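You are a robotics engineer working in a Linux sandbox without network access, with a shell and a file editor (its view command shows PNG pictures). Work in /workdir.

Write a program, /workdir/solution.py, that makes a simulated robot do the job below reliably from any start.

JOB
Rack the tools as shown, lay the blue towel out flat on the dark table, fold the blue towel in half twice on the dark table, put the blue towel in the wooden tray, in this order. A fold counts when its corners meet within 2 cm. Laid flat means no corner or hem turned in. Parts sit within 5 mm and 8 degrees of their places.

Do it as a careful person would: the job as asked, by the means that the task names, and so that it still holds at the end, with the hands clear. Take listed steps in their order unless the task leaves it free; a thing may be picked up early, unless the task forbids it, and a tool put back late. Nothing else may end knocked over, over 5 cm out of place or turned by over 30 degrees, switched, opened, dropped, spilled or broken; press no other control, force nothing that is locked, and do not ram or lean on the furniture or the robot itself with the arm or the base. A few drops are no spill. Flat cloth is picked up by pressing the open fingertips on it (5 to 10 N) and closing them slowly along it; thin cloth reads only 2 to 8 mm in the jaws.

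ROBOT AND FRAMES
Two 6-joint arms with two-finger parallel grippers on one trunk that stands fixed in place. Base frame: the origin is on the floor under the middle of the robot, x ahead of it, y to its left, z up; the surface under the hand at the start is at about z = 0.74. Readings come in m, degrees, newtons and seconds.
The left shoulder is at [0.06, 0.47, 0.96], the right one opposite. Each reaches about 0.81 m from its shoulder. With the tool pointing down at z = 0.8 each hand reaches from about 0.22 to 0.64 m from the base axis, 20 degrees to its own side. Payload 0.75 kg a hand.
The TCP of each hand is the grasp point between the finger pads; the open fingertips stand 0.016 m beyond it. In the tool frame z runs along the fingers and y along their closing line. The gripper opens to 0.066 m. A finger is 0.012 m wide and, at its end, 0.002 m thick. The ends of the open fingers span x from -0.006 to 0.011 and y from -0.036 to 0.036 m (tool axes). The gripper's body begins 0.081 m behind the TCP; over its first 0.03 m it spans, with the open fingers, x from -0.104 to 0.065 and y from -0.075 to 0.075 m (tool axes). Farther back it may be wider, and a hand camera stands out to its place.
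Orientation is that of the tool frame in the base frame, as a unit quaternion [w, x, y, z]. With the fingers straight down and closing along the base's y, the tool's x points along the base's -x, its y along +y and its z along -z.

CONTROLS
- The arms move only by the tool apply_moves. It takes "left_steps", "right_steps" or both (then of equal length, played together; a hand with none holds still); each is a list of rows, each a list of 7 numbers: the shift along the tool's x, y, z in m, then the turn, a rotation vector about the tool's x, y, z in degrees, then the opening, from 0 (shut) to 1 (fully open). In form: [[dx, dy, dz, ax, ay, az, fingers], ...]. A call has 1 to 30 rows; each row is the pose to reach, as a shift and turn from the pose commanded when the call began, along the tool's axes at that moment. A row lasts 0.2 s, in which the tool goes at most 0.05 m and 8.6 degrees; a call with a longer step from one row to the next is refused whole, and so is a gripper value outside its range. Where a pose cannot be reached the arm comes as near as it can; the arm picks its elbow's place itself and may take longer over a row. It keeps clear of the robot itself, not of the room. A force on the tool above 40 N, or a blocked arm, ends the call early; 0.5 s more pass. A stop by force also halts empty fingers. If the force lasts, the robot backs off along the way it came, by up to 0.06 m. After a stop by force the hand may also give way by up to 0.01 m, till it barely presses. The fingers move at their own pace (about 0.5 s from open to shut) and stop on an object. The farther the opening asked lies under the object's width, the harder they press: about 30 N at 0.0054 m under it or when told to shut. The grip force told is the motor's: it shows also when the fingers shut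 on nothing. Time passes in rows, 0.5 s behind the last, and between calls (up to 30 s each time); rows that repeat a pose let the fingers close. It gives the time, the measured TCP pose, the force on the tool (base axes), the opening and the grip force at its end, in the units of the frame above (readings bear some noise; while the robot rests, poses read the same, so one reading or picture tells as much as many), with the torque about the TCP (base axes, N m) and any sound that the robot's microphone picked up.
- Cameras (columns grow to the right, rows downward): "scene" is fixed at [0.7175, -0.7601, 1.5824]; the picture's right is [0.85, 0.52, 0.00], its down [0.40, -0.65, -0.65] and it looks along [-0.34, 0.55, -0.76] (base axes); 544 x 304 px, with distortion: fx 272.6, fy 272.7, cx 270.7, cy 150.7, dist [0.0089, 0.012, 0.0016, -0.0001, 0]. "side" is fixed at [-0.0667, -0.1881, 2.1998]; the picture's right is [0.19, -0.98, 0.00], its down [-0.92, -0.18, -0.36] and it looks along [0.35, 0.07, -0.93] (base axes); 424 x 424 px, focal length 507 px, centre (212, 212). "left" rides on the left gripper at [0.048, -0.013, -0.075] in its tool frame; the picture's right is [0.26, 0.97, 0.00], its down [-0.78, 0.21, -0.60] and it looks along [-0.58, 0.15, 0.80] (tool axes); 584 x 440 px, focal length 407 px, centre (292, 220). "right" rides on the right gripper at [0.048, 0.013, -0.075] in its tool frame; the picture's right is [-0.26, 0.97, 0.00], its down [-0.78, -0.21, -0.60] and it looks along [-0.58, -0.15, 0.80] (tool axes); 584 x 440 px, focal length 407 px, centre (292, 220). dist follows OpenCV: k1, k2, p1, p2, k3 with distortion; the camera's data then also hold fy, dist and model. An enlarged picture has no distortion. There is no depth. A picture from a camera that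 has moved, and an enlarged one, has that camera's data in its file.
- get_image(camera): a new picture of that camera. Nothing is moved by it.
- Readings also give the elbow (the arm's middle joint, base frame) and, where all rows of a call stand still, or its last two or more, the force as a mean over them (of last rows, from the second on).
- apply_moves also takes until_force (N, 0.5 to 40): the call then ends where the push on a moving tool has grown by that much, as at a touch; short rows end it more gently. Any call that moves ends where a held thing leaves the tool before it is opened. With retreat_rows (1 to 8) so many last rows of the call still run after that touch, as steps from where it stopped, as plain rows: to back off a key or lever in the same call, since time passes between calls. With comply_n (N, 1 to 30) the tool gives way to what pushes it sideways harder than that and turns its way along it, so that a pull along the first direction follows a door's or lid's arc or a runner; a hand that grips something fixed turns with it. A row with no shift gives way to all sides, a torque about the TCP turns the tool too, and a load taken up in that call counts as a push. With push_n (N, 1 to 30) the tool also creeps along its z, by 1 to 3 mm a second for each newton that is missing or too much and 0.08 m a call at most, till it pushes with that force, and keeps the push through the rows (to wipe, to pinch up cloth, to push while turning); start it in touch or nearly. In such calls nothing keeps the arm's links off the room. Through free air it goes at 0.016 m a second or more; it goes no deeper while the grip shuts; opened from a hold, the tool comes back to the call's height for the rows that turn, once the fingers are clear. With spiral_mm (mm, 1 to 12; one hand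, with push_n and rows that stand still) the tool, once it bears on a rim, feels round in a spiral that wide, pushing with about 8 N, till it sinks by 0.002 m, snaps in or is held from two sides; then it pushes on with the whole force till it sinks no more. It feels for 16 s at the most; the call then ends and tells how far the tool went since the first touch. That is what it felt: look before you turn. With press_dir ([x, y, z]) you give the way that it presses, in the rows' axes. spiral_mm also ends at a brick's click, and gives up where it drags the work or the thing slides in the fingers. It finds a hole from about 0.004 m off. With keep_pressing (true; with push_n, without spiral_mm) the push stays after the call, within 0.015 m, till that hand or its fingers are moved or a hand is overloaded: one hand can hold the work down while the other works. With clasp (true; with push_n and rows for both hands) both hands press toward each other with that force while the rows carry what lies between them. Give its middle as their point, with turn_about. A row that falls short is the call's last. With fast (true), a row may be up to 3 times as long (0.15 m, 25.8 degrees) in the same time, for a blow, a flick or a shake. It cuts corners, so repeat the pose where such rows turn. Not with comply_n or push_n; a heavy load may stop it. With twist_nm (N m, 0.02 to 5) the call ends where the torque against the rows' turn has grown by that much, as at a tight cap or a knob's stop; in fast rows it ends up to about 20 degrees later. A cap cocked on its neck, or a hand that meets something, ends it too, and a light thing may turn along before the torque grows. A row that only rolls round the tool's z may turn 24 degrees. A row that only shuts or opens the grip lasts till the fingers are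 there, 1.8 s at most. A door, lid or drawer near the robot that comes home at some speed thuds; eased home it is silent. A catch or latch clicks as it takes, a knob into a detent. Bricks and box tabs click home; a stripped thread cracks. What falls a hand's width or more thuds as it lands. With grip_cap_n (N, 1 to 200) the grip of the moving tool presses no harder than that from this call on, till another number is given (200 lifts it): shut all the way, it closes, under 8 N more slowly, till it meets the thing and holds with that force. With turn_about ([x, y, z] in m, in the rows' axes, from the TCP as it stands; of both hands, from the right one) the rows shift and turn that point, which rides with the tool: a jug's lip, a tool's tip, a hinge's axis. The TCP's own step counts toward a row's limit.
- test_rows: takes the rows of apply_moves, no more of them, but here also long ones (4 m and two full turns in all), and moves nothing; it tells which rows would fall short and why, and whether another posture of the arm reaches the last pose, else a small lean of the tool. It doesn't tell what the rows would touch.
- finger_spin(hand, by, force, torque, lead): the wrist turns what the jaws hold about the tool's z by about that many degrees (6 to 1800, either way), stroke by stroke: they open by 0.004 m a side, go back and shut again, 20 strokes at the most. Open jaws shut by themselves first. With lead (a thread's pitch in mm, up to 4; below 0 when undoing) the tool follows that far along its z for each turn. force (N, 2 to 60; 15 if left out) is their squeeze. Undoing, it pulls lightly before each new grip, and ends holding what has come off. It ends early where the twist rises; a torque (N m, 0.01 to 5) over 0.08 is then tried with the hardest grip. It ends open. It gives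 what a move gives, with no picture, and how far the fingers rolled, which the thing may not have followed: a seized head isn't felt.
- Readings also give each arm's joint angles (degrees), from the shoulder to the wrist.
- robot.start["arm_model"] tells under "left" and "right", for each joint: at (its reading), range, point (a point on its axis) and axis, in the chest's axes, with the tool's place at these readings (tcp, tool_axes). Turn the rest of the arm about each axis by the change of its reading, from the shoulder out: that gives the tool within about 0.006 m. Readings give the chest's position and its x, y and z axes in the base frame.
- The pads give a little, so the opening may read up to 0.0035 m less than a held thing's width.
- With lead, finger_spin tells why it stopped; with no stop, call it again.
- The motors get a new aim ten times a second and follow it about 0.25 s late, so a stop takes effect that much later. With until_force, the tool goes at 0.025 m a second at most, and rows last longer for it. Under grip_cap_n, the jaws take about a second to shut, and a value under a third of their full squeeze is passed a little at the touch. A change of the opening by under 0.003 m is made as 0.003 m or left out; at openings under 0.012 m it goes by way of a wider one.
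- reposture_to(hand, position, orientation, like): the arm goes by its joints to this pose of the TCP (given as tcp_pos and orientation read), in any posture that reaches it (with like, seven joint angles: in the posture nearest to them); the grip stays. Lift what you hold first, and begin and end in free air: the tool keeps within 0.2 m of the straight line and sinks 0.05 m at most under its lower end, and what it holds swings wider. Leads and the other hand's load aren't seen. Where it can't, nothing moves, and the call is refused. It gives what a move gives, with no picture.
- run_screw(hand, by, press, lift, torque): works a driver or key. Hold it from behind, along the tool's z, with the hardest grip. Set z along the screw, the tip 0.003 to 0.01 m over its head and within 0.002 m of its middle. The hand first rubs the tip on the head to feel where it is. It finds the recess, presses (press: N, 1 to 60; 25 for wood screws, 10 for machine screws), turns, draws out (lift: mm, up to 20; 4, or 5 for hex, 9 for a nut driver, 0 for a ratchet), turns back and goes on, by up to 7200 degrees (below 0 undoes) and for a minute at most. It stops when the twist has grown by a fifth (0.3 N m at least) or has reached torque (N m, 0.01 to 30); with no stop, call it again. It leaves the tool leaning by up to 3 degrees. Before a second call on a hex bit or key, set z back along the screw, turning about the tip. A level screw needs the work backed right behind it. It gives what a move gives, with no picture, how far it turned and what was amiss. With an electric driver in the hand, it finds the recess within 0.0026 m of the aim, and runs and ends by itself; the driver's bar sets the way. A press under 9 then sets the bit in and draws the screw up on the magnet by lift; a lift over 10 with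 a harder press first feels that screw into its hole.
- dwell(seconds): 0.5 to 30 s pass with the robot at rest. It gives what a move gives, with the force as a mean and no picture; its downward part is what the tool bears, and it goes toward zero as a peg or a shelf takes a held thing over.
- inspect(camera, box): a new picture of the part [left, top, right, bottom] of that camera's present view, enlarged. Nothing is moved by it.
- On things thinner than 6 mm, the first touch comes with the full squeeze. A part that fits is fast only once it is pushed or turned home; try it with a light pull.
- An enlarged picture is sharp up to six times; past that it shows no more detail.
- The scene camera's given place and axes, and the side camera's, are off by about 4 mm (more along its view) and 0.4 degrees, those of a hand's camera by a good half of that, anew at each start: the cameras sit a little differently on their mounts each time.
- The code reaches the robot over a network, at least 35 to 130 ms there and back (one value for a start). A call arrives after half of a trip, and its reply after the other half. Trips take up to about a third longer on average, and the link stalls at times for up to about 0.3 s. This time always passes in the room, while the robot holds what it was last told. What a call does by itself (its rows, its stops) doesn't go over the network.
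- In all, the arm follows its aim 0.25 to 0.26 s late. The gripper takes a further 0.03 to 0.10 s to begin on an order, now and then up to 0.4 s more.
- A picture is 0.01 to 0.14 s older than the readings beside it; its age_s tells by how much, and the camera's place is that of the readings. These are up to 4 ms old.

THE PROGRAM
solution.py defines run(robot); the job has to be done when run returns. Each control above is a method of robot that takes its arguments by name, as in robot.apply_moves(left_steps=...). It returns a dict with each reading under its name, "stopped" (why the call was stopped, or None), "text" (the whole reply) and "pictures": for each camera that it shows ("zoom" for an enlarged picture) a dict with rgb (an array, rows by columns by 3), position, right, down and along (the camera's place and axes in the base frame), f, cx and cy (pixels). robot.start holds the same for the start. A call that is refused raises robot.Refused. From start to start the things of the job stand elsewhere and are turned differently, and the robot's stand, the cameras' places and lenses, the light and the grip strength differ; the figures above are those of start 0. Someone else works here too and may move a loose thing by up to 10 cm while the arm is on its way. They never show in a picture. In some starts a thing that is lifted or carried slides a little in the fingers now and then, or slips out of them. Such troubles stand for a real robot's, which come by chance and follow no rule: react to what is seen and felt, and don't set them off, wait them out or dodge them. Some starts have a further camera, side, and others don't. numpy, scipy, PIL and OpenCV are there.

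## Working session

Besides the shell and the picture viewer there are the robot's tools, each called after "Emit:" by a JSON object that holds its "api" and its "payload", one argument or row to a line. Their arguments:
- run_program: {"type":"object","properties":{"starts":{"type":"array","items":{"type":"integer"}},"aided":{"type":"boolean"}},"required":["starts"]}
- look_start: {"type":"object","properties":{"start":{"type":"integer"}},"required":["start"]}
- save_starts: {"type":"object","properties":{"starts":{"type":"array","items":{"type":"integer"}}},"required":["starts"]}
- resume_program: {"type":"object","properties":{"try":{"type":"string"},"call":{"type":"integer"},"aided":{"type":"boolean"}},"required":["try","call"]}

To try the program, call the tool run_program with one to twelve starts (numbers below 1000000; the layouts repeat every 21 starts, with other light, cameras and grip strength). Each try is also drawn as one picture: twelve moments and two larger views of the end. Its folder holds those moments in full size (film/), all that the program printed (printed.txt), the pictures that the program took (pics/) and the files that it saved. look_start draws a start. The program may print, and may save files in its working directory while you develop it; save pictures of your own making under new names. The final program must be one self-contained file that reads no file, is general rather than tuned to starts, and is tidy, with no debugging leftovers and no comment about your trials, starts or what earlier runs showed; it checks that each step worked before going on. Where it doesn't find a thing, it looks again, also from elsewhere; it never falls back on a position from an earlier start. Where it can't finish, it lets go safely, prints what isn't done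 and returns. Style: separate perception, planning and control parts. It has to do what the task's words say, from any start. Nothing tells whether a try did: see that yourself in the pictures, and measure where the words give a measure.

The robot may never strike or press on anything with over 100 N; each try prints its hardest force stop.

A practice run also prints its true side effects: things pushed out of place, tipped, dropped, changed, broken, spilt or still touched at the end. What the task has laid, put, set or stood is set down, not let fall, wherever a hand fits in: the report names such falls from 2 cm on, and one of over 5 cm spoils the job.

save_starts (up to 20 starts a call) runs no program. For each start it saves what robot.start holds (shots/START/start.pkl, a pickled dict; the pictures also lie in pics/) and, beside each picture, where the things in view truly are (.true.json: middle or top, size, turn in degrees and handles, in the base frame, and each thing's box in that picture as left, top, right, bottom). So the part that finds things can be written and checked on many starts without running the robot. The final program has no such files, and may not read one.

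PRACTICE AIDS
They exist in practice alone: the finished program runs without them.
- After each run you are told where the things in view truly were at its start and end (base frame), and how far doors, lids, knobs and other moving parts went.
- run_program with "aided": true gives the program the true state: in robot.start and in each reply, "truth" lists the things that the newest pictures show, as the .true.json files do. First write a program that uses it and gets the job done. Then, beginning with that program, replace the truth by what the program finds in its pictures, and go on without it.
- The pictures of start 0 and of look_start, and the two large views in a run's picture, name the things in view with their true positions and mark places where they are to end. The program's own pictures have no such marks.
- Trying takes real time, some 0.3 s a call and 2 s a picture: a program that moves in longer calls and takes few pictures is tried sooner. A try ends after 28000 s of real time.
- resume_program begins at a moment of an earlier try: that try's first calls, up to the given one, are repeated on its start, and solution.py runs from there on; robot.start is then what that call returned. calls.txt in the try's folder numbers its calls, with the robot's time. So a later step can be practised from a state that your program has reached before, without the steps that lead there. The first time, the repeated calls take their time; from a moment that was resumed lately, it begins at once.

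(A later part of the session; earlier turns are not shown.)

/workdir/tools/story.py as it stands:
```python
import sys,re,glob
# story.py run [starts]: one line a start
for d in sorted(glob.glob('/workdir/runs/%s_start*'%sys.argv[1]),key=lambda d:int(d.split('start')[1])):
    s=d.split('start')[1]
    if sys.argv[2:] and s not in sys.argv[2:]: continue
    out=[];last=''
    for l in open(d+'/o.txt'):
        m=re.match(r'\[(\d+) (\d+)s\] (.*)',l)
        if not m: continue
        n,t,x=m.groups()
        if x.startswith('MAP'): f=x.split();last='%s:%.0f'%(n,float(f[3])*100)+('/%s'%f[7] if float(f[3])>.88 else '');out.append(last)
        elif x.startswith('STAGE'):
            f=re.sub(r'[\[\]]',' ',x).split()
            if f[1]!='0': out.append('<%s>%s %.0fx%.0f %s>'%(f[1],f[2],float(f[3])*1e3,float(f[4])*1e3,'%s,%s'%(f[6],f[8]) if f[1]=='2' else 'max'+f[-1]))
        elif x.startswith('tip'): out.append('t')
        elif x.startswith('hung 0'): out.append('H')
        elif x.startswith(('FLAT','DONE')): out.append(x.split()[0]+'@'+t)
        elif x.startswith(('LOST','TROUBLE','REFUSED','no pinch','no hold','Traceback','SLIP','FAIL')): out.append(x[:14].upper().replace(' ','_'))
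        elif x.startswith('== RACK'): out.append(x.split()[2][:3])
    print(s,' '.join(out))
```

Emit:
{"api": "run_program", "payload": {
  "starts": [100,101,102,103,104,105,106,107,108,109,110,111],
  "aided": true
}}

```text
start 100: the program ran to its end; ended at 882 s after 560 calls; force stops 0; side effects: none; picture: runs/069_start100/film.png
truly, at the start (base frame, m): tool stand middle [0.603, 0.256, 0.766], turned -97.0 degrees; small shaker middle [0.441, 0.311, 0.789], turned 2.0 degrees; copper jigger middle [0.453, 0.445, 0.776], turned 149.0 degrees; walnut muddler middle [0.588, 0.022, 0.816], turned -55.0 degrees; short bar spoon middle [0.32, 0.199, 0.757], turned -76.0 degrees; strainer top middle [0.481, 0.171, 0.764], turned -107.0 degrees; shaker cap middle [0.36, 0.387, 0.751], turned -163.0 degrees; blue towel middle [0.648, -0.366, 0.763], its own corners [[0.65, -0.424, 0.741], [0.744, -0.362, 0.743], [0.718, -0.329, 0.776], [0.558, -0.443, 0.741]], 20% lying open; dark table top [0.63, -0.1, 0.74], turned -90.0 degrees; wooden tray top [0.374, -0.454, 0.746], turned -92.0 degrees; spoon rest middle [0.319, 0.203, 0.748], turned -76.0 degrees; wooden tray middle [0.374, -0.454, 0.755], turned -92.0 degrees
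truly, at the end (base frame, m): tool stand middle [0.603, 0.256, 0.766], turned -97.0 degrees; small shaker middle [0.441, 0.311, 0.789], turned 2.0 degrees; copper jigger middle [0.453, 0.445, 0.776], turned 149.0 degrees; walnut muddler middle [0.588, 0.022, 0.816], turned -55.0 degrees; short bar spoon middle [0.33, 0.199, 0.753], turned -57.0 degrees; strainer top middle [0.481, 0.171, 0.764], turned -107.0 degrees; shaker cap middle [0.36, 0.387, 0.751], turned -163.0 degrees; blue towel middle [0.383, -0.07, 0.744], its own corners [[0.298, -0.001, 0.742], [0.308, 0.004, 0.741], [0.297, -0.003, 0.752], [0.296, -0.004, 0.748]], 26% lying open; dark table top [0.63, -0.1, 0.74], turned -90.0 degrees; wooden tray top [0.374, -0.454, 0.746], turned -92.0 degrees; spoon rest middle [0.319, 0.203, 0.748], turned -76.0 degrees; wooden tray middle [0.374, -0.454, 0.755], turned -92.0 degrees
variant 9
wall 2557 cpu 21

start 101: the program ran to its end; ended at 881 s after 504 calls; force stops 0; side effects: bar towel is still touched; picture: runs/069_start101/film.png
truly, at the start (base frame, m): tool stand middle [0.593, 0.332, 0.766], turned 95.0 degrees; small shaker middle [0.597, 0.512, 0.789], turned -29.0 degrees; copper jigger middle [0.38, 0.53, 0.776], turned -165.0 degrees; walnut muddler middle [0.308, 0.135, 0.816], turned 7.0 degrees; short bar spoon middle [0.346, 0.369, 0.757], turned -75.0 degrees; strainer top middle [0.529, 0.142, 0.764], turned -177.0 degrees; shaker cap middle [0.473, 0.231, 0.751], turned -94.0 degrees; blue towel middle [0.644, -0.324, 0.761], its own corners [[0.695, -0.378, 0.741], [0.727, -0.272, 0.753], [0.711, -0.292, 0.77], [0.575, -0.428, 0.741]], 22% lying open; dark table top [0.63, 0.0, 0.74], turned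 -90.0 degrees; wooden tray top [0.38, -0.357, 0.746], turned -95.0 degrees; spoon rest middle [0.345, 0.374, 0.748], turned -75.0 degrees; wooden tray middle [0.38, -0.357, 0.755], turned -95.0 degrees
truly, at the end (base frame, m): tool stand middle [0.593, 0.332, 0.766], turned 95.0 degrees; small shaker middle [0.597, 0.512, 0.789], turned -29.0 degrees; copper jigger middle [0.38, 0.53, 0.776], turned -165.0 degrees; walnut muddler middle [0.308, 0.135, 0.816], turned 7.0 degrees; short bar spoon middle [0.346, 0.369, 0.757], turned -75.0 degrees; strainer top middle [0.524, 0.155, 0.764], turned 178.0 degrees; shaker cap middle [0.473, 0.231, 0.751], turned -94.0 degrees; blue towel middle [0.317, -0.093, 0.739], its own corners [[0.444, -0.267, 0.765], [0.226, -0.248, 0.747], [0.257, 0.07, 0.66], [0.413, 0.071, 0.741]], 73% lying open; dark table top [0.63, 0.0, 0.74], turned -90.0 degrees; wooden tray top [0.392, -0.383, 0.746], turned -106.0 degrees; wooden tray middle [0.392, -0.383, 0.755], turned -106.0 degrees; spoon rest middle [0.345, 0.374, 0.748], turned -75.0 degrees; leaflet middle [0.786, 0.252, 0.873], turned -84.0 degrees
variant 10
wall 2471 cpu 22

start 102: the program ran to its end; ended at 880 s after 556 calls; force stops 0; side effects: bar towel is still touched; picture: runs/069_start102/film.png
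truly, at the start (base frame, m): tool stand middle [0.559, 0.438, 0.766], turned -72.0 degrees; small shaker middle [0.523, 0.185, 0.789], turned -18.0 degrees; copper jigger middle [0.375, 0.421, 0.776], turned 101.0 degrees; walnut muddler middle [0.41, 0.535, 0.816], turned 24.0 degrees; short bar spoon middle [0.318, 0.263, 0.757], turned -82.0 degrees; strainer top middle [0.417, 0.233, 0.764], turned 6.0 degrees; shaker cap middle [0.339, 0.529, 0.751], turned -34.0 degrees; blue towel middle [0.632, -0.368, 0.76], its own corners [[0.662, -0.415, 0.741], [0.733, -0.332, 0.741], [0.726, -0.373, 0.766], [0.528, -0.458, 0.741]], 25% lying open; dark table top [0.63, 0.0, 0.74], turned -90.0 degrees; wooden tray top [0.39, -0.36, 0.746], turned -90.0 degrees; spoon rest middle [0.317, 0.268, 0.748], turned -82.0 degrees; wooden tray middle [0.39, -0.36, 0.755], turned -90.0 degrees
truly, at the end (base frame, m): tool stand middle [0.559, 0.438, 0.766], turned -72.0 degrees; small shaker middle [0.526, 0.191, 0.789], turned -14.0 degrees; copper jigger middle [0.375, 0.421, 0.776], turned 101.0 degrees; walnut muddler middle [0.41, 0.535, 0.816], turned 24.0 degrees; short bar spoon middle [0.318, 0.263, 0.757], turned -82.0 degrees; strainer top middle [0.417, 0.233, 0.764], turned 6.0 degrees; shaker cap middle [0.339, 0.529, 0.751], turned -34.0 degrees; blue towel middle [0.392, -0.362, 0.752], its own corners [[0.431, -0.274, 0.756], [0.459, -0.321, 0.749], [0.462, -0.261, 0.747], [0.443, -0.247, 0.748]], 28% lying open; dark table top [0.63, 0.0, 0.74], turned -90.0 degrees; wooden tray top [0.388, -0.364, 0.746], turned -91.0 degrees; wooden tray middle [0.388, -0.364, 0.755], turned -91.0 degrees; spoon rest middle [0.317, 0.268, 0.748], turned -82.0 degrees
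variant 8
wall 2527 cpu 20

start 103: the program ran to its end; ended at 882 s after 438 calls; force stops 0; side effects: bar towel is still touched; picture: runs/069_start103/film.png
truly, at the start (base frame, m): tool stand middle [0.612, 0.297, 0.766], turned -82.0 degrees; small shaker middle [0.418, 0.058, 0.789], turned -166.0 degrees; copper jigger middle [0.413, 0.189, 0.776], turned 89.0 degrees; walnut muddler middle [0.453, 0.375, 0.816], turned -12.0 degrees; short bar spoon middle [0.336, 0.242, 0.757], turned -100.0 degrees; strainer top middle [0.421, 0.461, 0.764], turned 21.0 degrees; shaker cap middle [0.608, 0.061, 0.751], turned 149.0 degrees; blue towel middle [0.627, -0.467, 0.76], its own corners [[0.645, -0.535, 0.756], [0.731, -0.495, 0.749], [0.706, -0.414, 0.741], [0.531, -0.522, 0.741]], 21% lying open; dark table top [0.63, -0.1, 0.74], turned -90.0 degrees; wooden tray top [0.384, -0.491, 0.746], turned -88.0 degrees; wooden tray middle [0.384, -0.491, 0.755], turned -88.0 degrees; spoon rest middle [0.337, 0.247, 0.748], turned -100.0 degrees
truly, at the end (base frame, m): tool stand middle [0.612, 0.297, 0.766], turned -82.0 degrees; small shaker middle [0.397, 0.06, 0.767], turned 121.0 degrees; copper jigger middle [0.413, 0.189, 0.776], turned 89.0 degrees; walnut muddler middle [0.453, 0.375, 0.816], turned -12.0 degrees; short bar spoon middle [0.336, 0.242, 0.757], turned -100.0 degrees; strainer top middle [0.421, 0.461, 0.764], turned 21.0 degrees; shaker cap middle [0.608, 0.061, 0.751], turned 149.0 degrees; blue towel middle [0.426, -0.19, 0.762], its own corners [[0.493, -0.258, 0.741], [0.432, -0.231, 0.794], [0.47, -0.239, 0.741], [0.377, -0.139, 0.747]], 18% lying open; dark table top [0.63, -0.1, 0.74], turned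 -90.0 degrees; wooden tray top [0.384, -0.492, 0.746], turned -88.0 degrees; wooden tray middle [0.384, -0.492, 0.755], turned -88.0 degrees; spoon rest middle [0.337, 0.247, 0.748], turned -100.0 degrees
variant 11
wall 2651 cpu 20

start 104: the program ran to its end; ended at 881 s after 493 calls; force stops 0; side effects: bar towel is still touched; picture: runs/069_start104/film.png
truly, at the start (base frame, m): tool stand middle [0.569, 0.347, 0.766], turned -171.0 degrees; small shaker middle [0.508, 0.536, 0.789], turned -36.0 degrees; copper jigger middle [0.378, 0.14, 0.776], turned -75.0 degrees; walnut muddler middle [0.37, 0.255, 0.816], turned -172.0 degrees; short bar spoon middle [0.299, 0.321, 0.757], turned -95.0 degrees; strainer top middle [0.39, 0.436, 0.764], turned -120.0 degrees; shaker cap middle [0.475, 0.107, 0.751], turned -107.0 degrees; blue towel middle [0.619, -0.326, 0.76], its own corners [[0.639, -0.394, 0.744], [0.725, -0.347, 0.741], [0.67, -0.313, 0.788], [0.501, -0.377, 0.741]], 22% lying open; dark table top [0.63, 0.0, 0.74], turned -90.0 degrees; wooden tray top [0.381, -0.374, 0.746], turned -93.0 degrees; spoon rest middle [0.299, 0.326, 0.748], turned -95.0 degrees; wooden tray middle [0.381, -0.374, 0.755], turned -93.0 degrees
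truly, at the end (base frame, m): tool stand middle [0.569, 0.347, 0.766], turned -171.0 degrees; small shaker middle [0.508, 0.536, 0.789], turned -36.0 degrees; copper jigger middle [0.378, 0.14, 0.776], turned -75.0 degrees; walnut muddler middle [0.37, 0.255, 0.816], turned -172.0 degrees; short bar spoon middle [0.299, 0.321, 0.757], turned -95.0 degrees; strainer top middle [0.39, 0.436, 0.764], turned -120.0 degrees; shaker cap middle [0.396, 0.096, 0.758], turned -165.0 degrees; blue towel middle [0.423, -0.101, 0.744], its own corners [[0.55, 0.082, 0.741], [0.282, 0.07, 0.741], [0.323, -0.21, 0.762], [0.51, -0.261, 0.741]], 83% lying open; dark table top [0.63, 0.0, 0.74], turned -90.0 degrees; wooden tray top [0.378, -0.379, 0.746], turned -93.0 degrees; wooden tray middle [0.378, -0.379, 0.755], turned -93.0 degrees; spoon rest middle [0.299, 0.326, 0.748], turned -95.0 degrees; leaflet middle [0.871, 0.263, 0.873], turned -90.0 degrees
variant 7
wall 2514 cpu 20

start 105: the program ran to its end; ended at 882 s after 602 calls; force stops 0; side effects: bar towel is still touched; picture: runs/069_start105/film.png
truly, at the start (base frame, m): tool stand middle [0.554, 0.269, 0.766], turned 87.0 degrees; small shaker middle [0.391, 0.386, 0.789], turned 84.0 degrees; copper jigger middle [0.427, 0.275, 0.776], turned -155.0 degrees; walnut muddler middle [0.436, 0.089, 0.816], turned 58.0 degrees; short bar spoon middle [0.296, 0.269, 0.757], turned -87.0 degrees; strainer top middle [0.337, 0.116, 0.764], turned -5.0 degrees; shaker cap middle [0.588, 0.047, 0.751], turned -72.0 degrees; blue towel middle [0.646, -0.452, 0.76], its own corners [[0.686, -0.499, 0.745], [0.738, -0.41, 0.745], [0.731, -0.408, 0.767], [0.584, -0.558, 0.741]],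 22% lying open; dark table top [0.63, -0.1, 0.74], turned -90.0 degrees; wooden tray top [0.37, -0.467, 0.746], turned -88.0 degrees; spoon rest middle [0.296, 0.274, 0.748], turned -87.0 degrees; wooden tray middle [0.37, -0.467, 0.755], turned -88.0 degrees
truly, at the end (base frame, m): tool stand middle [0.554, 0.269, 0.766], turned 87.0 degrees; small shaker middle [0.391, 0.386, 0.789], turned 84.0 degrees; copper jigger middle [0.427, 0.275, 0.776], turned -155.0 degrees; walnut muddler middle [0.44, 0.174, 0.754], turned -5.0 degrees; short bar spoon middle [0.296, 0.269, 0.757], turned -87.0 degrees; strainer top middle [0.337, 0.116, 0.764], turned -5.0 degrees; shaker cap middle [0.588, 0.047, 0.751], turned -72.0 degrees; blue towel middle [0.436, -0.085, 0.747], its own corners [[0.353, -0.005, 0.741], [0.333, -0.036, 0.743], [0.335, -0.041, 0.744], [0.376, -0.02, 0.744]], 26% lying open; dark table top [0.63, -0.1, 0.74], turned -90.0 degrees; wooden tray top [0.37, -0.467, 0.746], turned -88.0 degrees; spoon rest middle [0.296, 0.274, 0.748], turned -87.0 degrees; wooden tray middle [0.37, -0.467, 0.755], turned -88.0 degrees; leaflet middle [0.742, 0.242, 0.873], turned -87.0 degrees
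variant 2
wall 2408 cpu 21

start 106: the program ran to its end; ended at 882 s after 432 calls; force stops 1, the hardest at 48 N; side effects: none; picture: runs/069_start106/film.png
truly, at the start (base frame, m): tool stand middle [0.597, 0.238, 0.766], turned -95.0 degrees; small shaker middle [0.542, 0.439, 0.789], turned 4.0 degrees; copper jigger middle [0.417, 0.097, 0.776], turned 162.0 degrees; walnut muddler middle [0.329, 0.444, 0.816], turned 22.0 degrees; short bar spoon middle [0.408, 0.368, 0.757], turned -69.0 degrees; strainer top middle [0.471, 0.565, 0.764], turned 148.0 degrees; shaker cap middle [0.344, 0.166, 0.751], turned -66.0 degrees; blue towel middle [0.663, -0.336, 0.762], its own corners [[0.661, -0.399, 0.741], [0.769, -0.374, 0.741], [0.738, -0.318, 0.799], [0.545, -0.372, 0.741]], 21% lying open; dark table top [0.63, 0.0, 0.74], turned -90.0 degrees; wooden tray top [0.383, -0.363, 0.746], turned -92.0 degrees; wooden tray middle [0.383, -0.363, 0.755], turned -92.0 degrees; spoon rest middle [0.406, 0.372, 0.748], turned -69.0 degrees
truly, at the end (base frame, m): tool stand middle [0.597, 0.238, 0.766], turned -95.0 degrees; small shaker middle [0.542, 0.439, 0.789], turned 4.0 degrees; copper jigger middle [0.517, 0.157, 0.76], turned -169.0 degrees; walnut muddler middle [0.329, 0.444, 0.816], turned 22.0 degrees; short bar spoon middle [0.408, 0.368, 0.757], turned -69.0 degrees; strainer top middle [0.471, 0.565, 0.764], turned 148.0 degrees; shaker cap middle [0.344, 0.166, 0.751], turned -66.0 degrees; blue towel middle [0.526, -0.137, 0.751], its own corners [[0.469, -0.044, 0.741], [0.328, -0.098, 0.741], [0.527, -0.159, 0.747], [0.616, -0.232, 0.742]], 43% lying open; dark table top [0.63, 0.0, 0.74], turned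 -90.0 degrees; wooden tray top [0.385, -0.373, 0.746], turned -96.0 degrees; wooden tray middle [0.385, -0.373, 0.755], turned -96.0 degrees; spoon rest middle [0.406, 0.372, 0.748], turned -69.0 degrees
variant 6
wall 2890 cpu 15

start 107: the program ran to its end; ended at 880 s after 445 calls; force stops 0; side effects: none; picture: runs/069_start107/film.png
truly, at the start (base frame, m): tool stand middle [0.589, 0.249, 0.766], turned -113.0 degrees; small shaker middle [0.44, 0.304, 0.789], turned 135.0 degrees; copper jigger middle [0.466, 0.459, 0.776], turned -173.0 degrees; walnut muddler middle [0.35, 0.191, 0.816], turned -20.0 degrees; short bar spoon middle [0.299, 0.247, 0.757], turned -93.0 degrees; strainer top middle [0.508, 0.047, 0.764], turned 6.0 degrees; shaker cap middle [0.437, 0.157, 0.751], turned 110.0 degrees; blue towel middle [0.65, -0.391, 0.762], its own corners [[0.666, -0.456, 0.746], [0.742, -0.375, 0.741], [0.663, -0.345, 0.794], [0.563, -0.472, 0.741]], 20% lying open; dark table top [0.63, -0.1, 0.74], turned -90.0 degrees; wooden tray top [0.381, -0.457, 0.746], turned -86.0 degrees; spoon rest middle [0.299, 0.252, 0.748], turned -93.0 degrees; wooden tray middle [0.381, -0.457, 0.755], turned -86.0 degrees
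truly, at the end (base frame, m): tool stand middle [0.589, 0.249, 0.766], turned -113.0 degrees; small shaker middle [0.44, 0.304, 0.789], turned 135.0 degrees; copper jigger middle [0.466, 0.459, 0.776], turned -173.0 degrees; walnut muddler middle [0.35, 0.191, 0.816], turned -20.0 degrees; short bar spoon middle [0.299, 0.247, 0.757], turned -93.0 degrees; strainer top middle [0.515, 0.062, 0.764], turned 8.0 degrees; shaker cap middle [0.437, 0.157, 0.751], turned 110.0 degrees; blue towel middle [0.555, -0.114, 0.752], its own corners [[0.383, -0.012, 0.741], [0.492, 0.023, 0.759], [0.641, -0.265, 0.741], [0.538, -0.201, 0.741]], 38% lying open; dark table top [0.63, -0.1, 0.74], turned -90.0 degrees; wooden tray top [0.381, -0.457, 0.746], turned -86.0 degrees; spoon rest middle [0.299, 0.252, 0.748], turned -93.0 degrees; wooden tray middle [0.381, -0.457, 0.755], turned -86.0 degrees
variant 1
wall 2890 cpu 15

start 108: the program ran to its end; ended at 881 s after 510 calls; force stops 0; side effects: none; picture: runs/069_start108/film.png
truly, at the start (base frame, m): tool stand middle [0.592, 0.385, 0.766], turned 63.0 degrees; small shaker middle [0.447, 0.499, 0.789], turned -90.0 degrees; copper jigger middle [0.331, 0.458, 0.776], turned 70.0 degrees; walnut muddler middle [0.49, 0.093, 0.816], turned -84.0 degrees; short bar spoon middle [0.294, 0.304, 0.757], turned -95.0 degrees; strainer top middle [0.418, 0.227, 0.764], turned -158.0 degrees; shaker cap middle [0.595, 0.125, 0.751], turned -136.0 degrees; blue towel middle [0.661, -0.282, 0.76], its own corners [[0.667, -0.359, 0.741], [0.762, -0.33, 0.741], [0.739, -0.266, 0.749], [0.557, -0.324, 0.741]], 20% lying open; dark table top [0.63, 0.0, 0.74], turned -90.0 degrees; wooden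 tray top [0.368, -0.265, 0.746], turned -91.0 degrees; wooden tray middle [0.368, -0.265, 0.755], turned -91.0 degrees; spoon rest middle [0.295, 0.309, 0.748], turned -95.0 degrees
truly, at the end (base frame, m): tool stand middle [0.592, 0.385, 0.766], turned 63.0 degrees; small shaker middle [0.447, 0.499, 0.789], turned -90.0 degrees; copper jigger middle [0.331, 0.458, 0.776], turned 70.0 degrees; walnut muddler middle [0.363, 0.168, 0.754], turned -75.0 degrees; short bar spoon middle [0.294, 0.304, 0.757], turned -95.0 degrees; strainer top middle [0.415, 0.23, 0.764], turned -156.0 degrees; shaker cap middle [0.595, 0.125, 0.751], turned -136.0 degrees; blue towel middle [0.371, 0.029, 0.747], its own corners [[0.256, -0.148, 0.746], [0.522, -0.113, 0.741], [0.396, 0.152, 0.772], [0.252, 0.14, 0.748]], 73% lying open; dark table top [0.63, 0.0, 0.74], turned -90.0 degrees; wooden tray top [0.36, -0.275, 0.746], turned -89.0 degrees; spoon rest middle [0.295, 0.309, 0.748], turned -95.0 degrees; wooden tray middle [0.36, -0.275, 0.755], turned -89.0 degrees
variant 5
wall 2762 cpu 22

start 109: the program ran to its end; ended at 880 s after 503 calls; force stops 0; side effects: bar towel is still touched; picture: runs/069_start109/film.png
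truly, at the start (base frame, m): tool stand middle [0.583, 0.441, 0.766], turned 70.0 degrees; small shaker middle [0.453, 0.499, 0.789], turned -90.0 degrees; copper jigger middle [0.37, 0.491, 0.776], turned -103.0 degrees; walnut muddler middle [0.312, 0.558, 0.816], turned -27.0 degrees; short bar spoon middle [0.291, 0.311, 0.757], turned -90.0 degrees; strainer top middle [0.447, 0.381, 0.764], turned 92.0 degrees; shaker cap middle [0.551, 0.163, 0.751], turned 43.0 degrees; blue towel middle [0.629, -0.228, 0.762], its own corners [[0.642, -0.298, 0.748], [0.732, -0.254, 0.741], [0.712, -0.175, 0.741], [0.541, -0.28, 0.741]], 20% lying open; dark table top [0.63, 0.05, 0.74], turned -90.0 degrees; wooden tray top [0.367, -0.27, 0.746], turned -90.0 degrees; spoon rest middle [0.291, 0.315, 0.748], turned -90.0 degrees; wooden tray middle [0.367, -0.27, 0.755], turned -90.0 degrees
truly, at the end (base frame, m): tool stand middle [0.583, 0.441, 0.766], turned 70.0 degrees; small shaker middle [0.453, 0.499, 0.789], turned -90.0 degrees; copper jigger middle [0.37, 0.491, 0.776], turned -103.0 degrees; walnut muddler middle [0.312, 0.558, 0.816], turned -27.0 degrees; short bar spoon middle [0.272, 0.33, 0.745], turned -89.0 degrees; strainer top middle [0.447, 0.381, 0.764], turned 92.0 degrees; shaker cap middle [0.575, 0.171, 0.751], turned 53.0 degrees; blue towel middle [0.528, -0.149, 1.032], its own corners [[0.494, -0.188, 0.838], [0.559, -0.119, 0.883], [0.542, -0.132, 1.141], [0.549, -0.072, 1.046]], 10% lying open; dark table top [0.63, 0.05, 0.74], turned -90.0 degrees; wooden tray top [0.366, -0.271, 0.746], turned -89.0 degrees; spoon rest middle [0.292, 0.315, 0.748], turned -89.0 degrees
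variant 0
wall 2703 cpu 17

start 110: the program ran to its end; ended at 883 s after 522 calls; force stops 0; side effects: none; picture: runs/069_start110/film.png
truly, at the start (base frame, m): tool stand middle [0.597, 0.318, 0.766], turned -91.0 degrees; small shaker middle [0.485, 0.576, 0.789], turned 4.0 degrees; copper jigger middle [0.478, 0.213, 0.776], turned 84.0 degrees; walnut muddler middle [0.361, 0.4, 0.816], turned -65.0 degrees; short bar spoon middle [0.304, 0.413, 0.757], turned -87.0 degrees; strainer top middle [0.469, 0.411, 0.764], turned 60.0 degrees; shaker cap middle [0.407, 0.491, 0.751], turned 174.0 degrees; blue towel middle [0.644, -0.284, 0.76], its own corners [[0.679, -0.314, 0.741], [0.74, -0.245, 0.741], [0.662, -0.233, 0.786], [0.547, -0.405, 0.742]], 23% lying open; dark table top [0.63, 0.0, 0.74], turned -90.0 degrees; wooden tray top [0.386, -0.382, 0.746], turned -87.0 degrees; wooden tray middle [0.386, -0.382, 0.755], turned -87.0 degrees; spoon rest middle [0.304, 0.418, 0.748], turned -87.0 degrees
truly, at the end (base frame, m): tool stand middle [0.597, 0.318, 0.766], turned -91.0 degrees; small shaker middle [0.485, 0.576, 0.789], turned 4.0 degrees; copper jigger middle [0.478, 0.213, 0.776], turned 84.0 degrees; walnut muddler middle [0.361, 0.4, 0.816], turned -65.0 degrees; short bar spoon middle [0.304, 0.413, 0.757], turned -87.0 degrees; strainer top middle [0.469, 0.411, 0.764], turned 60.0 degrees; shaker cap middle [0.407, 0.491, 0.751], turned 174.0 degrees; blue towel middle [0.402, -0.07, 0.747], its own corners [[0.303, -0.017, 0.741], [0.314, -0.01, 0.741], [0.357, 0.018, 0.746], [0.307, -0.022, 0.749]], 26% lying open; dark table top [0.63, 0.0, 0.74], turned -90.0 degrees; wooden tray top [0.386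, -0.382, 0.746], turned -87.0 degrees; spoon rest middle [0.304, 0.418, 0.748], turned -87.0 degrees; wooden tray middle [0.386, -0.382, 0.755], turned -87.0 degrees
variant 3
wall 2766 cpu 18

start 111: the program ran to its end; ended at 882 s after 460 calls; force stops 0; side effects: none; picture: runs/069_start111/film.png
truly, at the start (base frame, m): tool stand middle [0.548, 0.448, 0.766], turned -37.0 degrees; small shaker middle [0.34, 0.134, 0.789], turned 9.0 degrees; copper jigger middle [0.376, 0.296, 0.776], turned -117.0 degrees; walnut muddler middle [0.578, 0.233, 0.816], turned -9.0 degrees; short bar spoon middle [0.293, 0.348, 0.757], turned -83.0 degrees; strainer top middle [0.378, 0.485, 0.764], turned 89.0 degrees; shaker cap middle [0.497, 0.304, 0.751], turned 70.0 degrees; blue towel middle [0.646, -0.292, 0.761], its own corners [[0.653, -0.365, 0.742], [0.754, -0.325, 0.741], [0.73, -0.299, 0.756], [0.537, -0.333, 0.741]], 20% lying open; dark table top [0.63, 0.0, 0.74], turned -90.0 degrees; wooden tray top [0.381, -0.311, 0.746], turned -94.0 degrees; spoon rest middle [0.293, 0.353, 0.748], turned -83.0 degrees; wooden tray middle [0.381, -0.311, 0.755], turned -94.0 degrees
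truly, at the end (base frame, m): tool stand middle [0.548, 0.448, 0.766], turned -37.0 degrees; small shaker middle [0.104, 0.455, 0.027], turned -43.0 degrees; copper jigger middle [0.376, 0.296, 0.776], turned -117.0 degrees; walnut muddler middle [0.578, 0.233, 0.816], turned -9.0 degrees; short bar spoon middle [0.293, 0.348, 0.757], turned -83.0 degrees; strainer top middle [0.378, 0.485, 0.764], turned 89.0 degrees; shaker cap middle [0.497, 0.304, 0.751], turned 70.0 degrees; blue towel middle [0.409, -0.044, 0.742], its own corners [[0.538, 0.146, 0.744], [0.267, 0.137, 0.743], [0.278, -0.231, 0.741], [0.549, -0.229, 0.741]], 98% lying open; dark table top [0.63, 0.0, 0.74], turned -90.0 degrees; wooden tray top [0.47, -0.35, 0.746], turned -94.0 degrees; wooden tray middle [0.47, -0.35, 0.755], turned -94.0 degrees; spoon rest middle [0.293, 0.353, 0.748], turned -83.0 degrees
variant 4
wall 2116 cpu 30
```

```bash
cd /workdir; python3 tools/story.py 069; grep -l Traceback runs/069_*/o.txt
```

```text
100 4:20 t 51:66 H 98:78 114:82 H 160:82 176:83 H 223:83 239:83 t 284:59 H 348:87 364:89/2.40 H 409:79 H 454:99/0.46 FLAT@724 482:50 <2>2 380x146 0.0098,6>
101 4:20 t 51:54 H 98:76 H 145:81 161:82 H 208:82 224:83 H 270:81 286:80 t 331:57 t 387:49 t 436:57 H 483:93/2.22 H
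102 4:24 t t 71:57 H 116:89/3.49 132:92/3.41 H 177:90/3.65 H 222:92/2.38 238:96/1.77 H 284:97/0.89 FLAT@482 315:49 <2>2 377x147 0.0122,5> 390:25 <3>3 193x140 max10> 417:24 <3>3 194x140 max13> 445:25 <3>3 195x139 max13> 471:25 <3>3 195x140 max13> 499:25 <3>3 195x140 max13> 528:24 <3>3 191x138 max25>
103 4:20 t t t 94:58 H NO_PINCH_PLAN 123:18 t t t 213:36 t 266:36 H 317:84 NO_PINCH_PLAN 325:84 t t t 408:35 H NO_PINCH_PLAN
104 4:22 t 52:64 H 97:90/2.31 113:90/2.28 H 159:90/2.20 H 205:86 221:86 t NO_HOLD_{'LEFT TROUBLE_THE_AR 270:17 t t t 357:39 t t 427:54 H 474:83 490:84
105 4:21 t 54:56 H 101:93/1.96 NO_PINCH_PLAN 106:93/1.94 H 156:99/0.43 FLAT@262 187:51 <2>2 379x156 0.0168,20> 261:27 <3>3 205x154 max37> 287:27 <3>3 199x154 max36> 315:27 <3>3 201x154 max36> 342:26 <3>3 205x153 max38> 370:27 <3>3 210x151 max39> 396:26 <3>3 206x152 max38> 423:26 <3>3 210x152 max40> 449:26 <3>3 206x150 max40> 477:26 <3>3 207x150 max40> 504:26 <3>3 210x152 max45> 532:26 <3>3 208x152 max45> 560:26 <3>3 207x156 max44> 586:26 <3>3 211x154 max47>
106 4:22 t NO_HOLD_{'LEFT TROUBLE_THE_AR 49:19 t t NO_HOLD_{'LEFT TROUBLE_THE_AR 115:18 t t t 204:50 H NO_PINCH_PLAN 233:17 t NO_HOLD_{'LEFT TROUBLE_THE_AR 281:14 t NO_HOLD_{'LEFT TROUBLE_THE_AR 327:19 t t NO_HOLD_{'LEFT TROUBLE_THE_AR 392:14 t t
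107 4:20 t t t 88:45 t NO_HOLD_{'LEFT TROUBLE_THE_AR 135:18 t t LOST 194:18 t t 258:52 H 289:16 t t t NO_HOLD_{'LEFT TROUBLE_THE_AR 372:17 t 425:33 t
108 4:20 t t 67:38 H 107:17 t t t 192:59 H 237:81 NO_PINCH_PLAN 243:81 H 290:84 NO_PINCH_PLAN 296:84 H NO_PINCH_PLAN 337:60 NO_PINCH_PLAN 343:60 H 391:84 408:84 t 457:56 H 505:73 NO_PINCH_PLAN
109 4:19 t t 79:57 H 124:88/4.01 141:88 H 188:96/2.41 204:97/2.25 H 250:98/0.54 FLAT@428 281:48 <2>2 370x151 0.0201,19> 330:41 <2>0 321x173 0.0581,13> H 361:14 t t t 447:44 H 475:15 t
110 4:23 t 49:41 H 77:17 t t 142:53 H 170:20 t t t 253:54 H 299:98/0.81 FLAT@557 330:50 <2>2 380x146 0.0113,5> 404:27 <3>3 202x150 max28> 432:26 <3>3 200x150 max28> 459:25 <3>3 198x160 max65> 489:26 <3>3 195x163 max64> 518:25 <3>3 194x165 max65>
111 4:20 t 53:56 H 98:82 H NO_PINCH_PLAN 141:67 NO_PINCH_PLAN 150:67 t 197:58 H NO_PINCH_PLAN 238:74 NO_PINCH_PLAN 246:73 t 297:53 H 344:96/0.82 FLAT@622 NO_PINCH_PLAN 349:96/0.86 <1>0 374x281 max462> FLAT@632 NO_PINCH_PLAN 355:96/0.78 <1>0 377x280 max462> FLAT@644 NO_PINCH_PLAN 360:96/0.88 <1>0 375x280 max462> FLAT@653 NO_PINCH_PLAN 366:96/0.80 <1>0 377x280 max462> FLAT@666 NO_PINCH_PLAN 372:96/0.83 <1>0 378x280 max462> FLAT@679 NO_PINCH_PLAN 378:96/0.81 <1>0 376x280 max462> FLAT@693 NO_PINCH_PLAN 384:96/0.82 <1>0 378x280 max462> FLAT@707 NO_PINCH_PLAN 390:96/0.82 <1>0 375x280 max462> FLAT@721 NO_PINCH_PLAN 396:96/0.80 <1>0 377x280 max462> FLAT@734 NO_PINCH_PLAN 402:96/0.80 <1>0 377x280 max462> FLAT@748 NO_PINCH_PLAN 408:96/0.82 <1>0 378x280 max462> FLAT@762 NO_PINCH_PLAN 414:96/0.78 <1>0 377x280 max462> FLAT@776 NO_PINCH_PLAN 420:96/0.80 <1>0 375x280 max462> FLAT@789 NO_PINCH_PLAN 426:96/0.79 <1>0 377x280 max462> FLAT@803 NO_PINCH_PLAN 432:96/0.83 <1>0 378x280 max462> FLAT@817 NO_PINCH_PLAN 438:96/0.79 <1>0 377x280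 max462> FLAT@831 NO_PINCH_PLAN 444:96/0.79 <1>0 377x280 max462> FLAT@844 NO_PINCH_PLAN 450:96/0.80 <1>0 377x280 max462> FLAT@858 NO_PINCH_PLAN 456:96/0.83 <1>0 378x280 max462> FLAT@872 NO_PINCH_PLAN
```

```bash
cd /workdir/tools; rm -f ../view/a.png; python3 top.py 7 0.002 0.27 069_start100:m51,m98,m114,m160,m176,m223,m239,m284,m348,m364,m409 069_start101:m51,m98,m145,m161,m208,m224,m270,m286 069_start102:m71,m116,m132,m177,m222,m238 069_start104:m52,m97,m113,m159,m205,m221 069_start109:m79,m124,m141,m188
```

```text
(no output)
```

View /workdir/view/a.png

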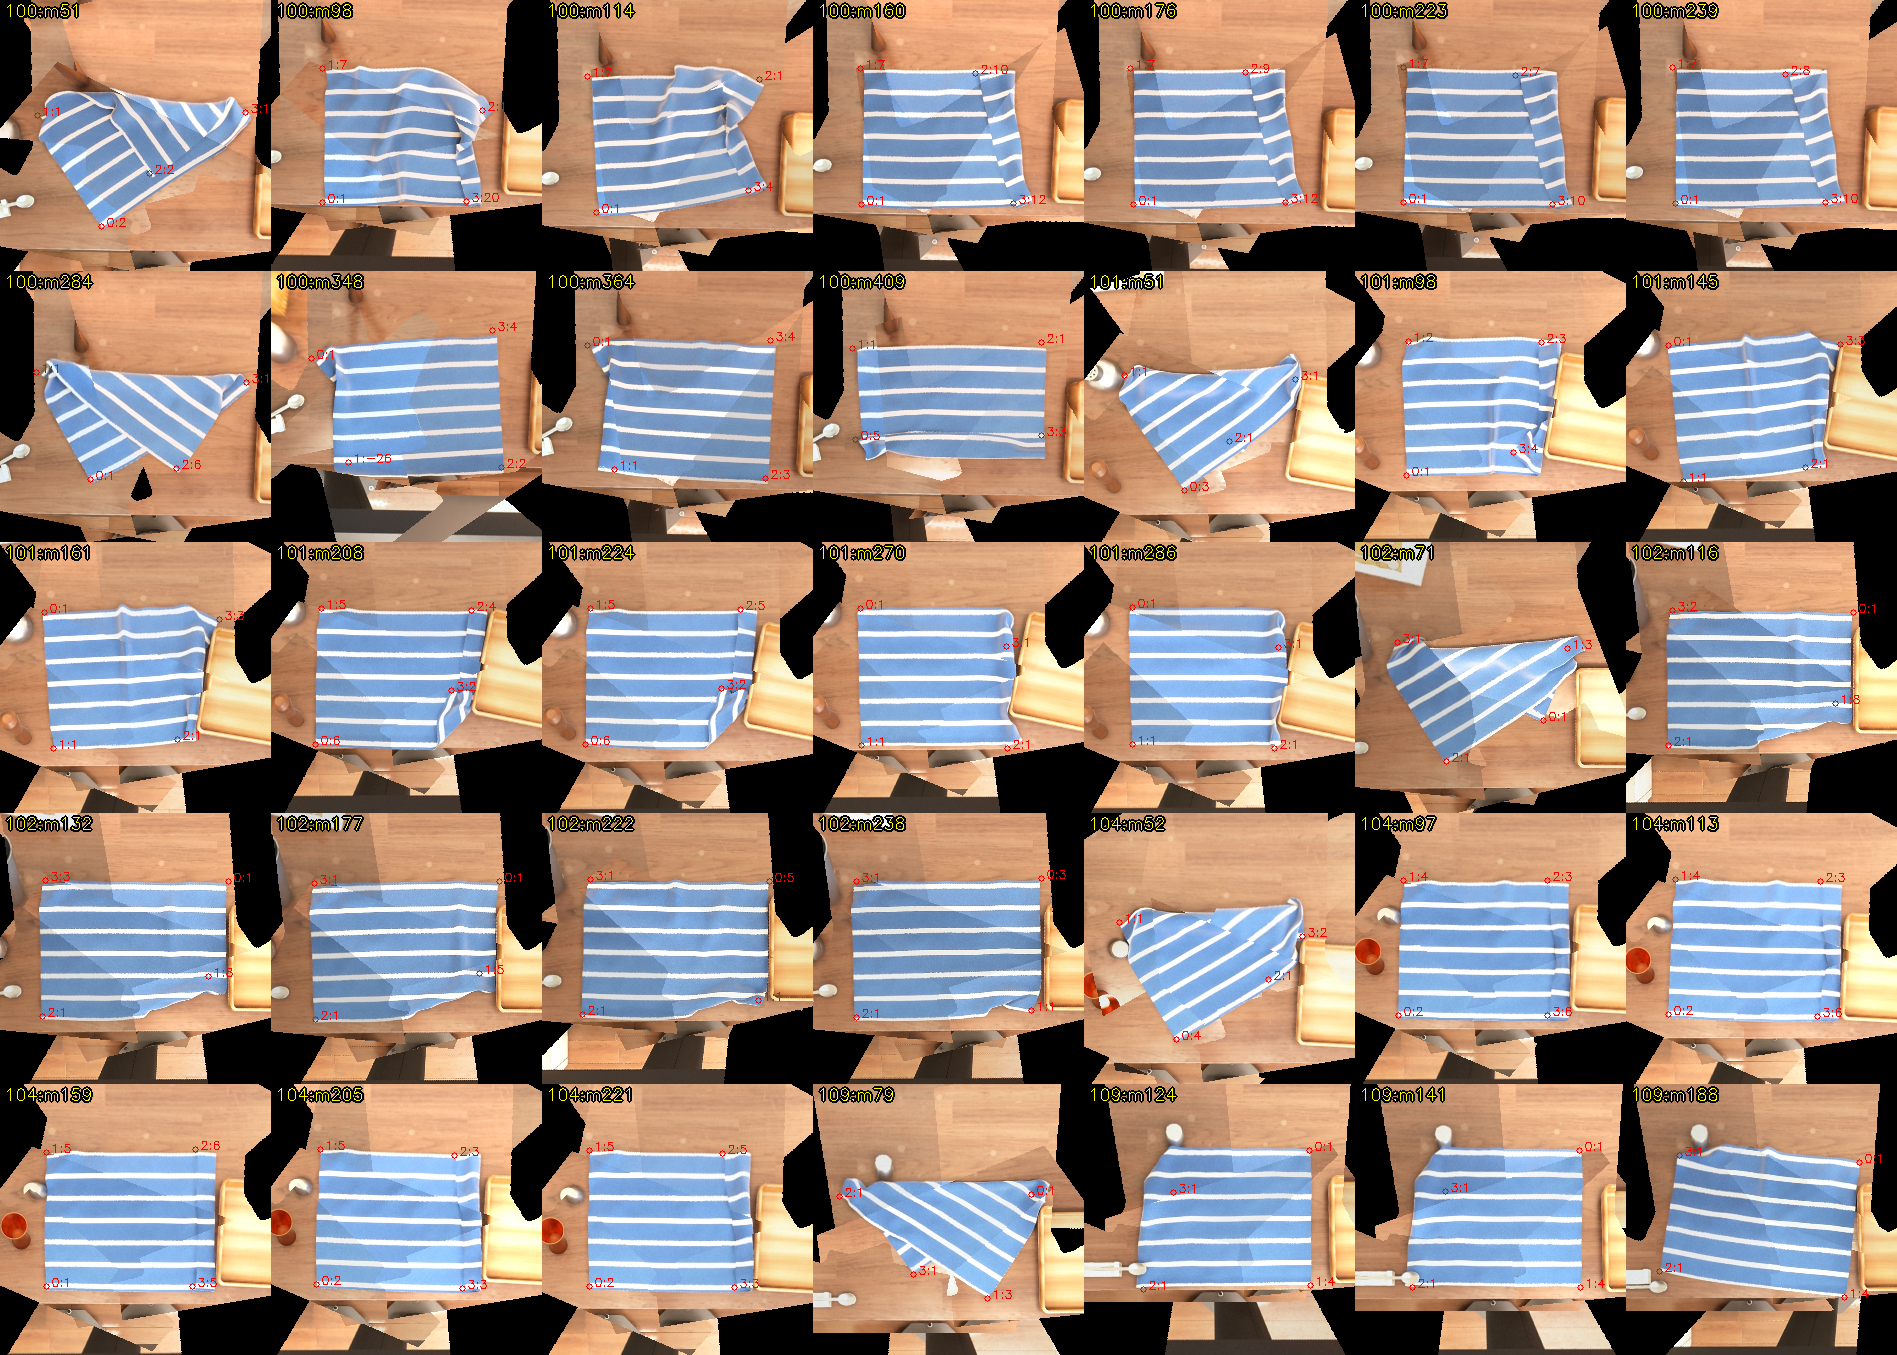

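```bash
cd /workdir; for s in 100 102 105 109 110; do echo "== $s $(head -3 runs/069_start$s/o.txt | grep -o 'variant.*')"; awk '/\] edge (left|right)/{p=1} p{print} /STAGE/{p=0}' runs/069_start$s/o.txt | grep -E "ridge|hung|dipped|down|swing|LAY|pinched|STAGE|!" | sed 's/array//g' | cut -c1-150 | head -26; done
```

```text
== 100 variant 9
[497 785s] pinched right 2.8/14
[504 795s] ridge left 5.4/17 right 2.8/13 [326  37 744] [325  34 750] [ 321 -255  747] [ 320 -255  741] open 0.42 D01 7 D23 6 D03 292 D12 289 max 292
[509 805s] hung [200 -11 776] [218  -9 790] [184  -7 782] [192 -11 777] open 0.08
[511 807s] dipped [201  -6 706] [219  -5 719] [185  -4 711] [195  -6 706] open 0.08
[515 814s] down [302  -2 743] [313   7 741] [300   2 752] [298  -1 744] open 0.24 [([447., -36.]), ([ 451., -141.])]
[515 814s] LAY 0 D01 14 D23 9 D03 4 D12 18 max 18
[520 823s] swing 823.0 [222 -10 798] [235  -8 808] [209 -11 800] [218 -12 798] open 0.06
[521 823s] swing 823.0 [223 -10 798] [236  -8 808] [209 -11 800] [218 -12 798] open 0.06
[522 823s] swing 823.0 [223 -10 798] [236  -8 808] [209 -11 800] [218 -12 798] open 0.06
[523 823s] swing 823.0 [224 -10 798] [236  -8 808] [209 -11 800] [219 -12 798] open 0.06
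[524 823s] swing 823.0 [223 -10 798] [236  -8 808] [209 -11 800] [218 -12 798] open 0.06
[525 823s] swing 823.0 [223 -10 798] [236  -8 808] [209 -11 800] [218 -12 798] open 0.06
[526 823s] swing 823.0 [222 -10 798] [235  -8 808] [208 -11 800] [217 -12 798] open 0.06
[529 827s] hung [200  -6 777] [213  -5 788] [185  -7 780] [195  -8 778] open 0.07
[531 829s] dipped [199  -3 709] [209  -3 719] [180  -4 712] [191  -4 709] open 0.07
[535 836s] down [301  -1 744] [312   6 741] [301  -2 752] [299  -3 747] open 0.23 [([446., -36.]), ([ 453., -139.])]
[535 836s] LAY 1 D01 13 D23 5 D03 4 D12 17 max 17
[541 847s] hung [196  -6 776] [205  -9 784] [181 -10 778] [190 -10 776] open 0.06
[543 849s] dipped [197  -2 710] [205  -5 719] [178  -5 712] [188  -4 710] open 0.07
[547 855s] down [302   0 742] [312   4 741] [301  -2 751] [300  -3 748] open 0.23 [([446., -37.]), ([ 455., -139.])]
== 102 variant 8
[329 553s] pinched right 4.6/14
[336 562s] ridge left 5.5/14 right 4.6/14 [ 311 -195  741] [ 310 -192  742] [323 101 743] [326 100 741] open 0.44 D01 3 D23 4 D03 295 D12 293 max 296
[341 572s] hung [204 -11 781] [200 -17 785] [208  -4 789] [207 -14 785] open 0.06
[343 574s] dipped [206 -11 707] [203 -17 711] [210  -7 714] [209 -14 711] open 0.07
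[347 580s] down [307   1 742] [307  -1 744] [320   4 741] [311  -4 741] open 0.24 [([445., -34.]), ([ 452., -140.])]
[347 580s] LAY 0 D01 3 D23 12 D03 6 D12 14 max 14
[352 589s] swing 588.7 [227 -15 799] [224 -21 803] [231 -15 806] [229 -16 803] open 0.06
[353 589s] swing 588.7 [226 -15 799] [223 -21 803] [231 -15 806] [229 -16 803] open 0.06
[354 589s] swing 588.7 [225 -15 799] [222 -21 803] [230 -15 806] [228 -15 803] open 0.06
[355 589s] swing 588.7 [225 -14 799] [222 -20 803] [230 -15 806] [228 -16 803] open 0.06
[356 589s] swing 588.7 [225 -15 799] [222 -21 803] [229 -15 806] [228 -16 803] open 0.06
[357 589s] swing 588.7 [225 -15 799] [222 -21 803] [229 -15 806] [227 -16 803] open 0.06
[358 589s] swing 588.7 [224 -15 799] [221 -21 803] [228 -15 806] [226 -16 803] open 0.06
[361 593s] hung [204 -13 775] [201 -19 779] [208 -13 782] [206 -14 779] open 0.06
[363 595s] dipped [199  -5 710] [195 -12 713] [204  -5 716] [202  -7 713] open 0.06
[367 601s] down [300  -7 743] [298 -10 744] [310  -5 741] [303 -10 741] open 0.23 [([441., -35.]), ([ 456., -138.])]
[367 601s] LAY 1 D01 4 D23 9 D03 5 D12 13 max 13
[373 613s] hung [198  -4 779] [195 -10 783] [203 -10 783] [201  -6 782] open 0.07
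[375 615s] dipped [199   1 712] [196  -5 716] [203  -5 715] [201  -1 715] open 0.06
[379 621s] down [301  -6 743] [301  -9 745] [311  -6 741] [304  -8 741] open 0.23 [([442., -36.]), ([ 458., -136.])]
[390 644s] STAGE 3 3 [0.1928 0.1405] misfit 0.0084 D01 4 D23 6 D03 5 D12 10 max 10
== 105 variant 2
[201 328s] pinched right 4.1/14
[208 337s] ridge left 4.1/18 right 3.8/13 [324  20 742] [339  28 741] [ 304 -278  741] [ 304 -276  744] open 0.44 D01 17 D23 4 D03 297 D12 308 max 308
[213 348s] hung [204  -4 787] [209 -26 775] [198 -16 779] [198  -9 791] open 0.08
[215 350s] dipped [200   3 720] [207 -18 707] [196  -8 711] [197  -2 724] open 0.08
[218 355s]    ! {'left hand out of reach, approached as far as the arm can': 'row 2 (row 2: joint 2 at its end (1 is at the shoulder); short by 0.009 
[219 355s] down [306  10 741] [289 -13 741] [292  -6 744] [297   0 746] open 0.24 [([445., -29.]), ([ 447., -143.])]
[219 355s] LAY 0 D01 29 D23 8 D03 14 D12 8 max 29
[224 364s] swing 364.0 [231  -9 804] [235 -32 792] [223 -28 792] [221 -18 802] open 0.06
[225 364s] swing 364.0 [232  -9 804] [235 -32 792] [224 -28 792] [222 -18 802] open 0.06
[226 364s] swing 364.0 [231  -9 804] [234 -32 792] [223 -28 792] [221 -18 802] open 0.06
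[227 364s] swing 364.0 [229  -9 804] [233 -32 792] [221 -28 792] [219 -18 802] open 0.06
[228 364s] swing 364.0 [228  -9 804] [232 -32 792] [219 -28 792] [218 -18 802] open 0.06
[229 364s] swing 364.0 [228  -9 804] [231 -32 792] [219 -28 792] [218 -18 802] open 0.06
[230 364s] swing 364.0 [228  -9 804] [231 -32 792] [220 -28 792] [218 -18 802] open 0.05
[233 368s] hung [209 -10 779] [212 -33 767] [201 -29 767] [199 -19 777] open 0.05
[235 370s] dipped [208  -2 712] [211 -25 700] [201 -21 701] [200 -12 711] open 0.06
[238 376s]    ! {'left hand out of reach, approached as far as the arm can': 'row 2 (row 2: joint 2 at its end (1 is at the shoulder); short by 0.009 
[239 376s] down [309   3 741] [292 -20 741] [293 -16 743] [299  -6 746] open 0.23 [([449., -27.]), ([ 458., -140.])]
[239 376s] LAY 1 D01 29 D23 12 D03 14 D12 5 max 29
[245 390s] hung [204 -17 781] [211 -46 766] [199 -43 766] [195 -30 779] open 0.06
[247 392s] dipped [200 -11 706] [206 -37 692] [195 -35 692] [190 -25 705] open 0.06
[250 398s]    ! {'left hand out of reach, approached as far as the arm can': 'row 3 (row 3: joint 2 at its end (1 is at the shoulder); short by 0.008 
[251 398s] down [298 -11 741] [278 -42 742] [279 -41 744] [287 -31 747] open 0.24 [([443., -25.]), ([ 457., -141.])]
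[261 419s] STAGE 3 3 [0.2048 0.1536] misfit 0.0225 D01 37 D23 13 D03 24 D12 2 max 37
== 109 variant 0
[295 499s] pinched left 2.9/16
[302 509s] ridge left 2.2/15 right 2.7/18 [ 323 -119  744] [ 325 -106  745] [290 165 741] [300 186 741] open 0.43 D01 13 D23 23 D03 306 D12 273 max 30
[310 519s] ridge left 2.2/15 right 1.5/18 [ 325 -116  744] [ 327 -103  745] [296 158 741] [306 179 741] open 0.42 D01 13 D23 23 D03 296 D12 263 max 29
[318 529s] ridge left 2.2/15 right 1.9/17 [ 328 -113  744] [ 331 -100  745] [303 149 741] [314 172 741] open 0.4 D01 13 D23 25 D03 285 D12 251 max 285
[322 534s]    ! {'right hand out of reach, approached as far as the arm can': 'row 5 (row 5: the arm would meet the other arm; short by 0.004 m and 0.
[330 544s] STAGE 2 0 [0.3209 0.1727] misfit 0.0581 D01 13 D23 25 D03 285 D12 251 max 285
== 110 variant 3
[343 627s] pinched right 3.0/27
[350 635s] ridge left 4.6/28 right 3.4/15 [312 111 748] [311 106 747] [ 304 -174  746] [ 304 -174  745] open 0.42 D01 5 D23 1 D03 285 D12 280 max 285
[355 646s] hung [222 -14 782] [212  -2 788] [191  -4 786] [198 -14 778] open 0.07
[357 648s] dipped [222 -19 705] [214  -7 711] [191 -12 709] [198 -20 701] open 0.07
[361 654s] down [287  -8 741] [298   0 741] [293  -5 748] [288 -11 747] open 0.24 [([449., -34.]), ([ 452., -142.])]
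[361 654s] LAY 0 D01 14 D23 8 D03 7 D12 10 max 16
[366 662s] swing 662.1 [237 -19 797] [231 -12 803] [209   0 814] [216 -20 797] open 0.06
[367 662s] swing 662.1 [243 -18 798] [237 -12 804] [215   0 815] [223 -20 797] open 0.07
[368 662s] swing 662.1 [243 -19 798] [237 -12 804] [213   0 814] [223 -20 797] open 0.07
[369 662s] swing 662.1 [236 -19 798] [230 -12 803] [210   0 814] [216 -20 797] open 0.07
[370 662s] swing 662.1 [231 -19 797] [225 -12 803] [206   0 814] [210 -20 797] open 0.07
[371 662s] swing 662.1 [230 -19 797] [224 -12 803] [205   0 814] [209 -20 797] open 0.07
[372 662s] swing 662.1 [233 -19 797] [227 -12 803] [206   0 814] [212 -20 797] open 0.07
[375 667s] hung [217 -18 775] [211 -12 780] [190   1 791] [196 -20 774] open 0.06
[377 669s] dipped [218 -13 706] [211  -5 712] [190   4 720] [196 -14 705] open 0.06
[381 675s] down [285 -12 741] [296  -6 741] [303   3 748] [287 -15 751] open 0.24 [([448., -33.]), ([ 453., -143.])]
[381 675s] LAY 1 D01 13 D23 24 D03 11 D12 13 max 24
[387 686s] hung [215 -18 773] [208 -12 779] [188   4 791] [195 -21 772] open 0.06
[389 688s] dipped [215 -14 702] [207  -7 710] [189   6 719] [194 -17 702] open 0.06
[393 694s] down [282 -15 741] [294  -8 741] [301   2 745] [283 -19 749] open 0.24 [([446., -32.]), ([ 453., -142.])]
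[404 718s] STAGE 3 3 [0.2016 0.1503] misfit 0.0114 D01 14 D23 28 D03 9 D12 13 max 28
```

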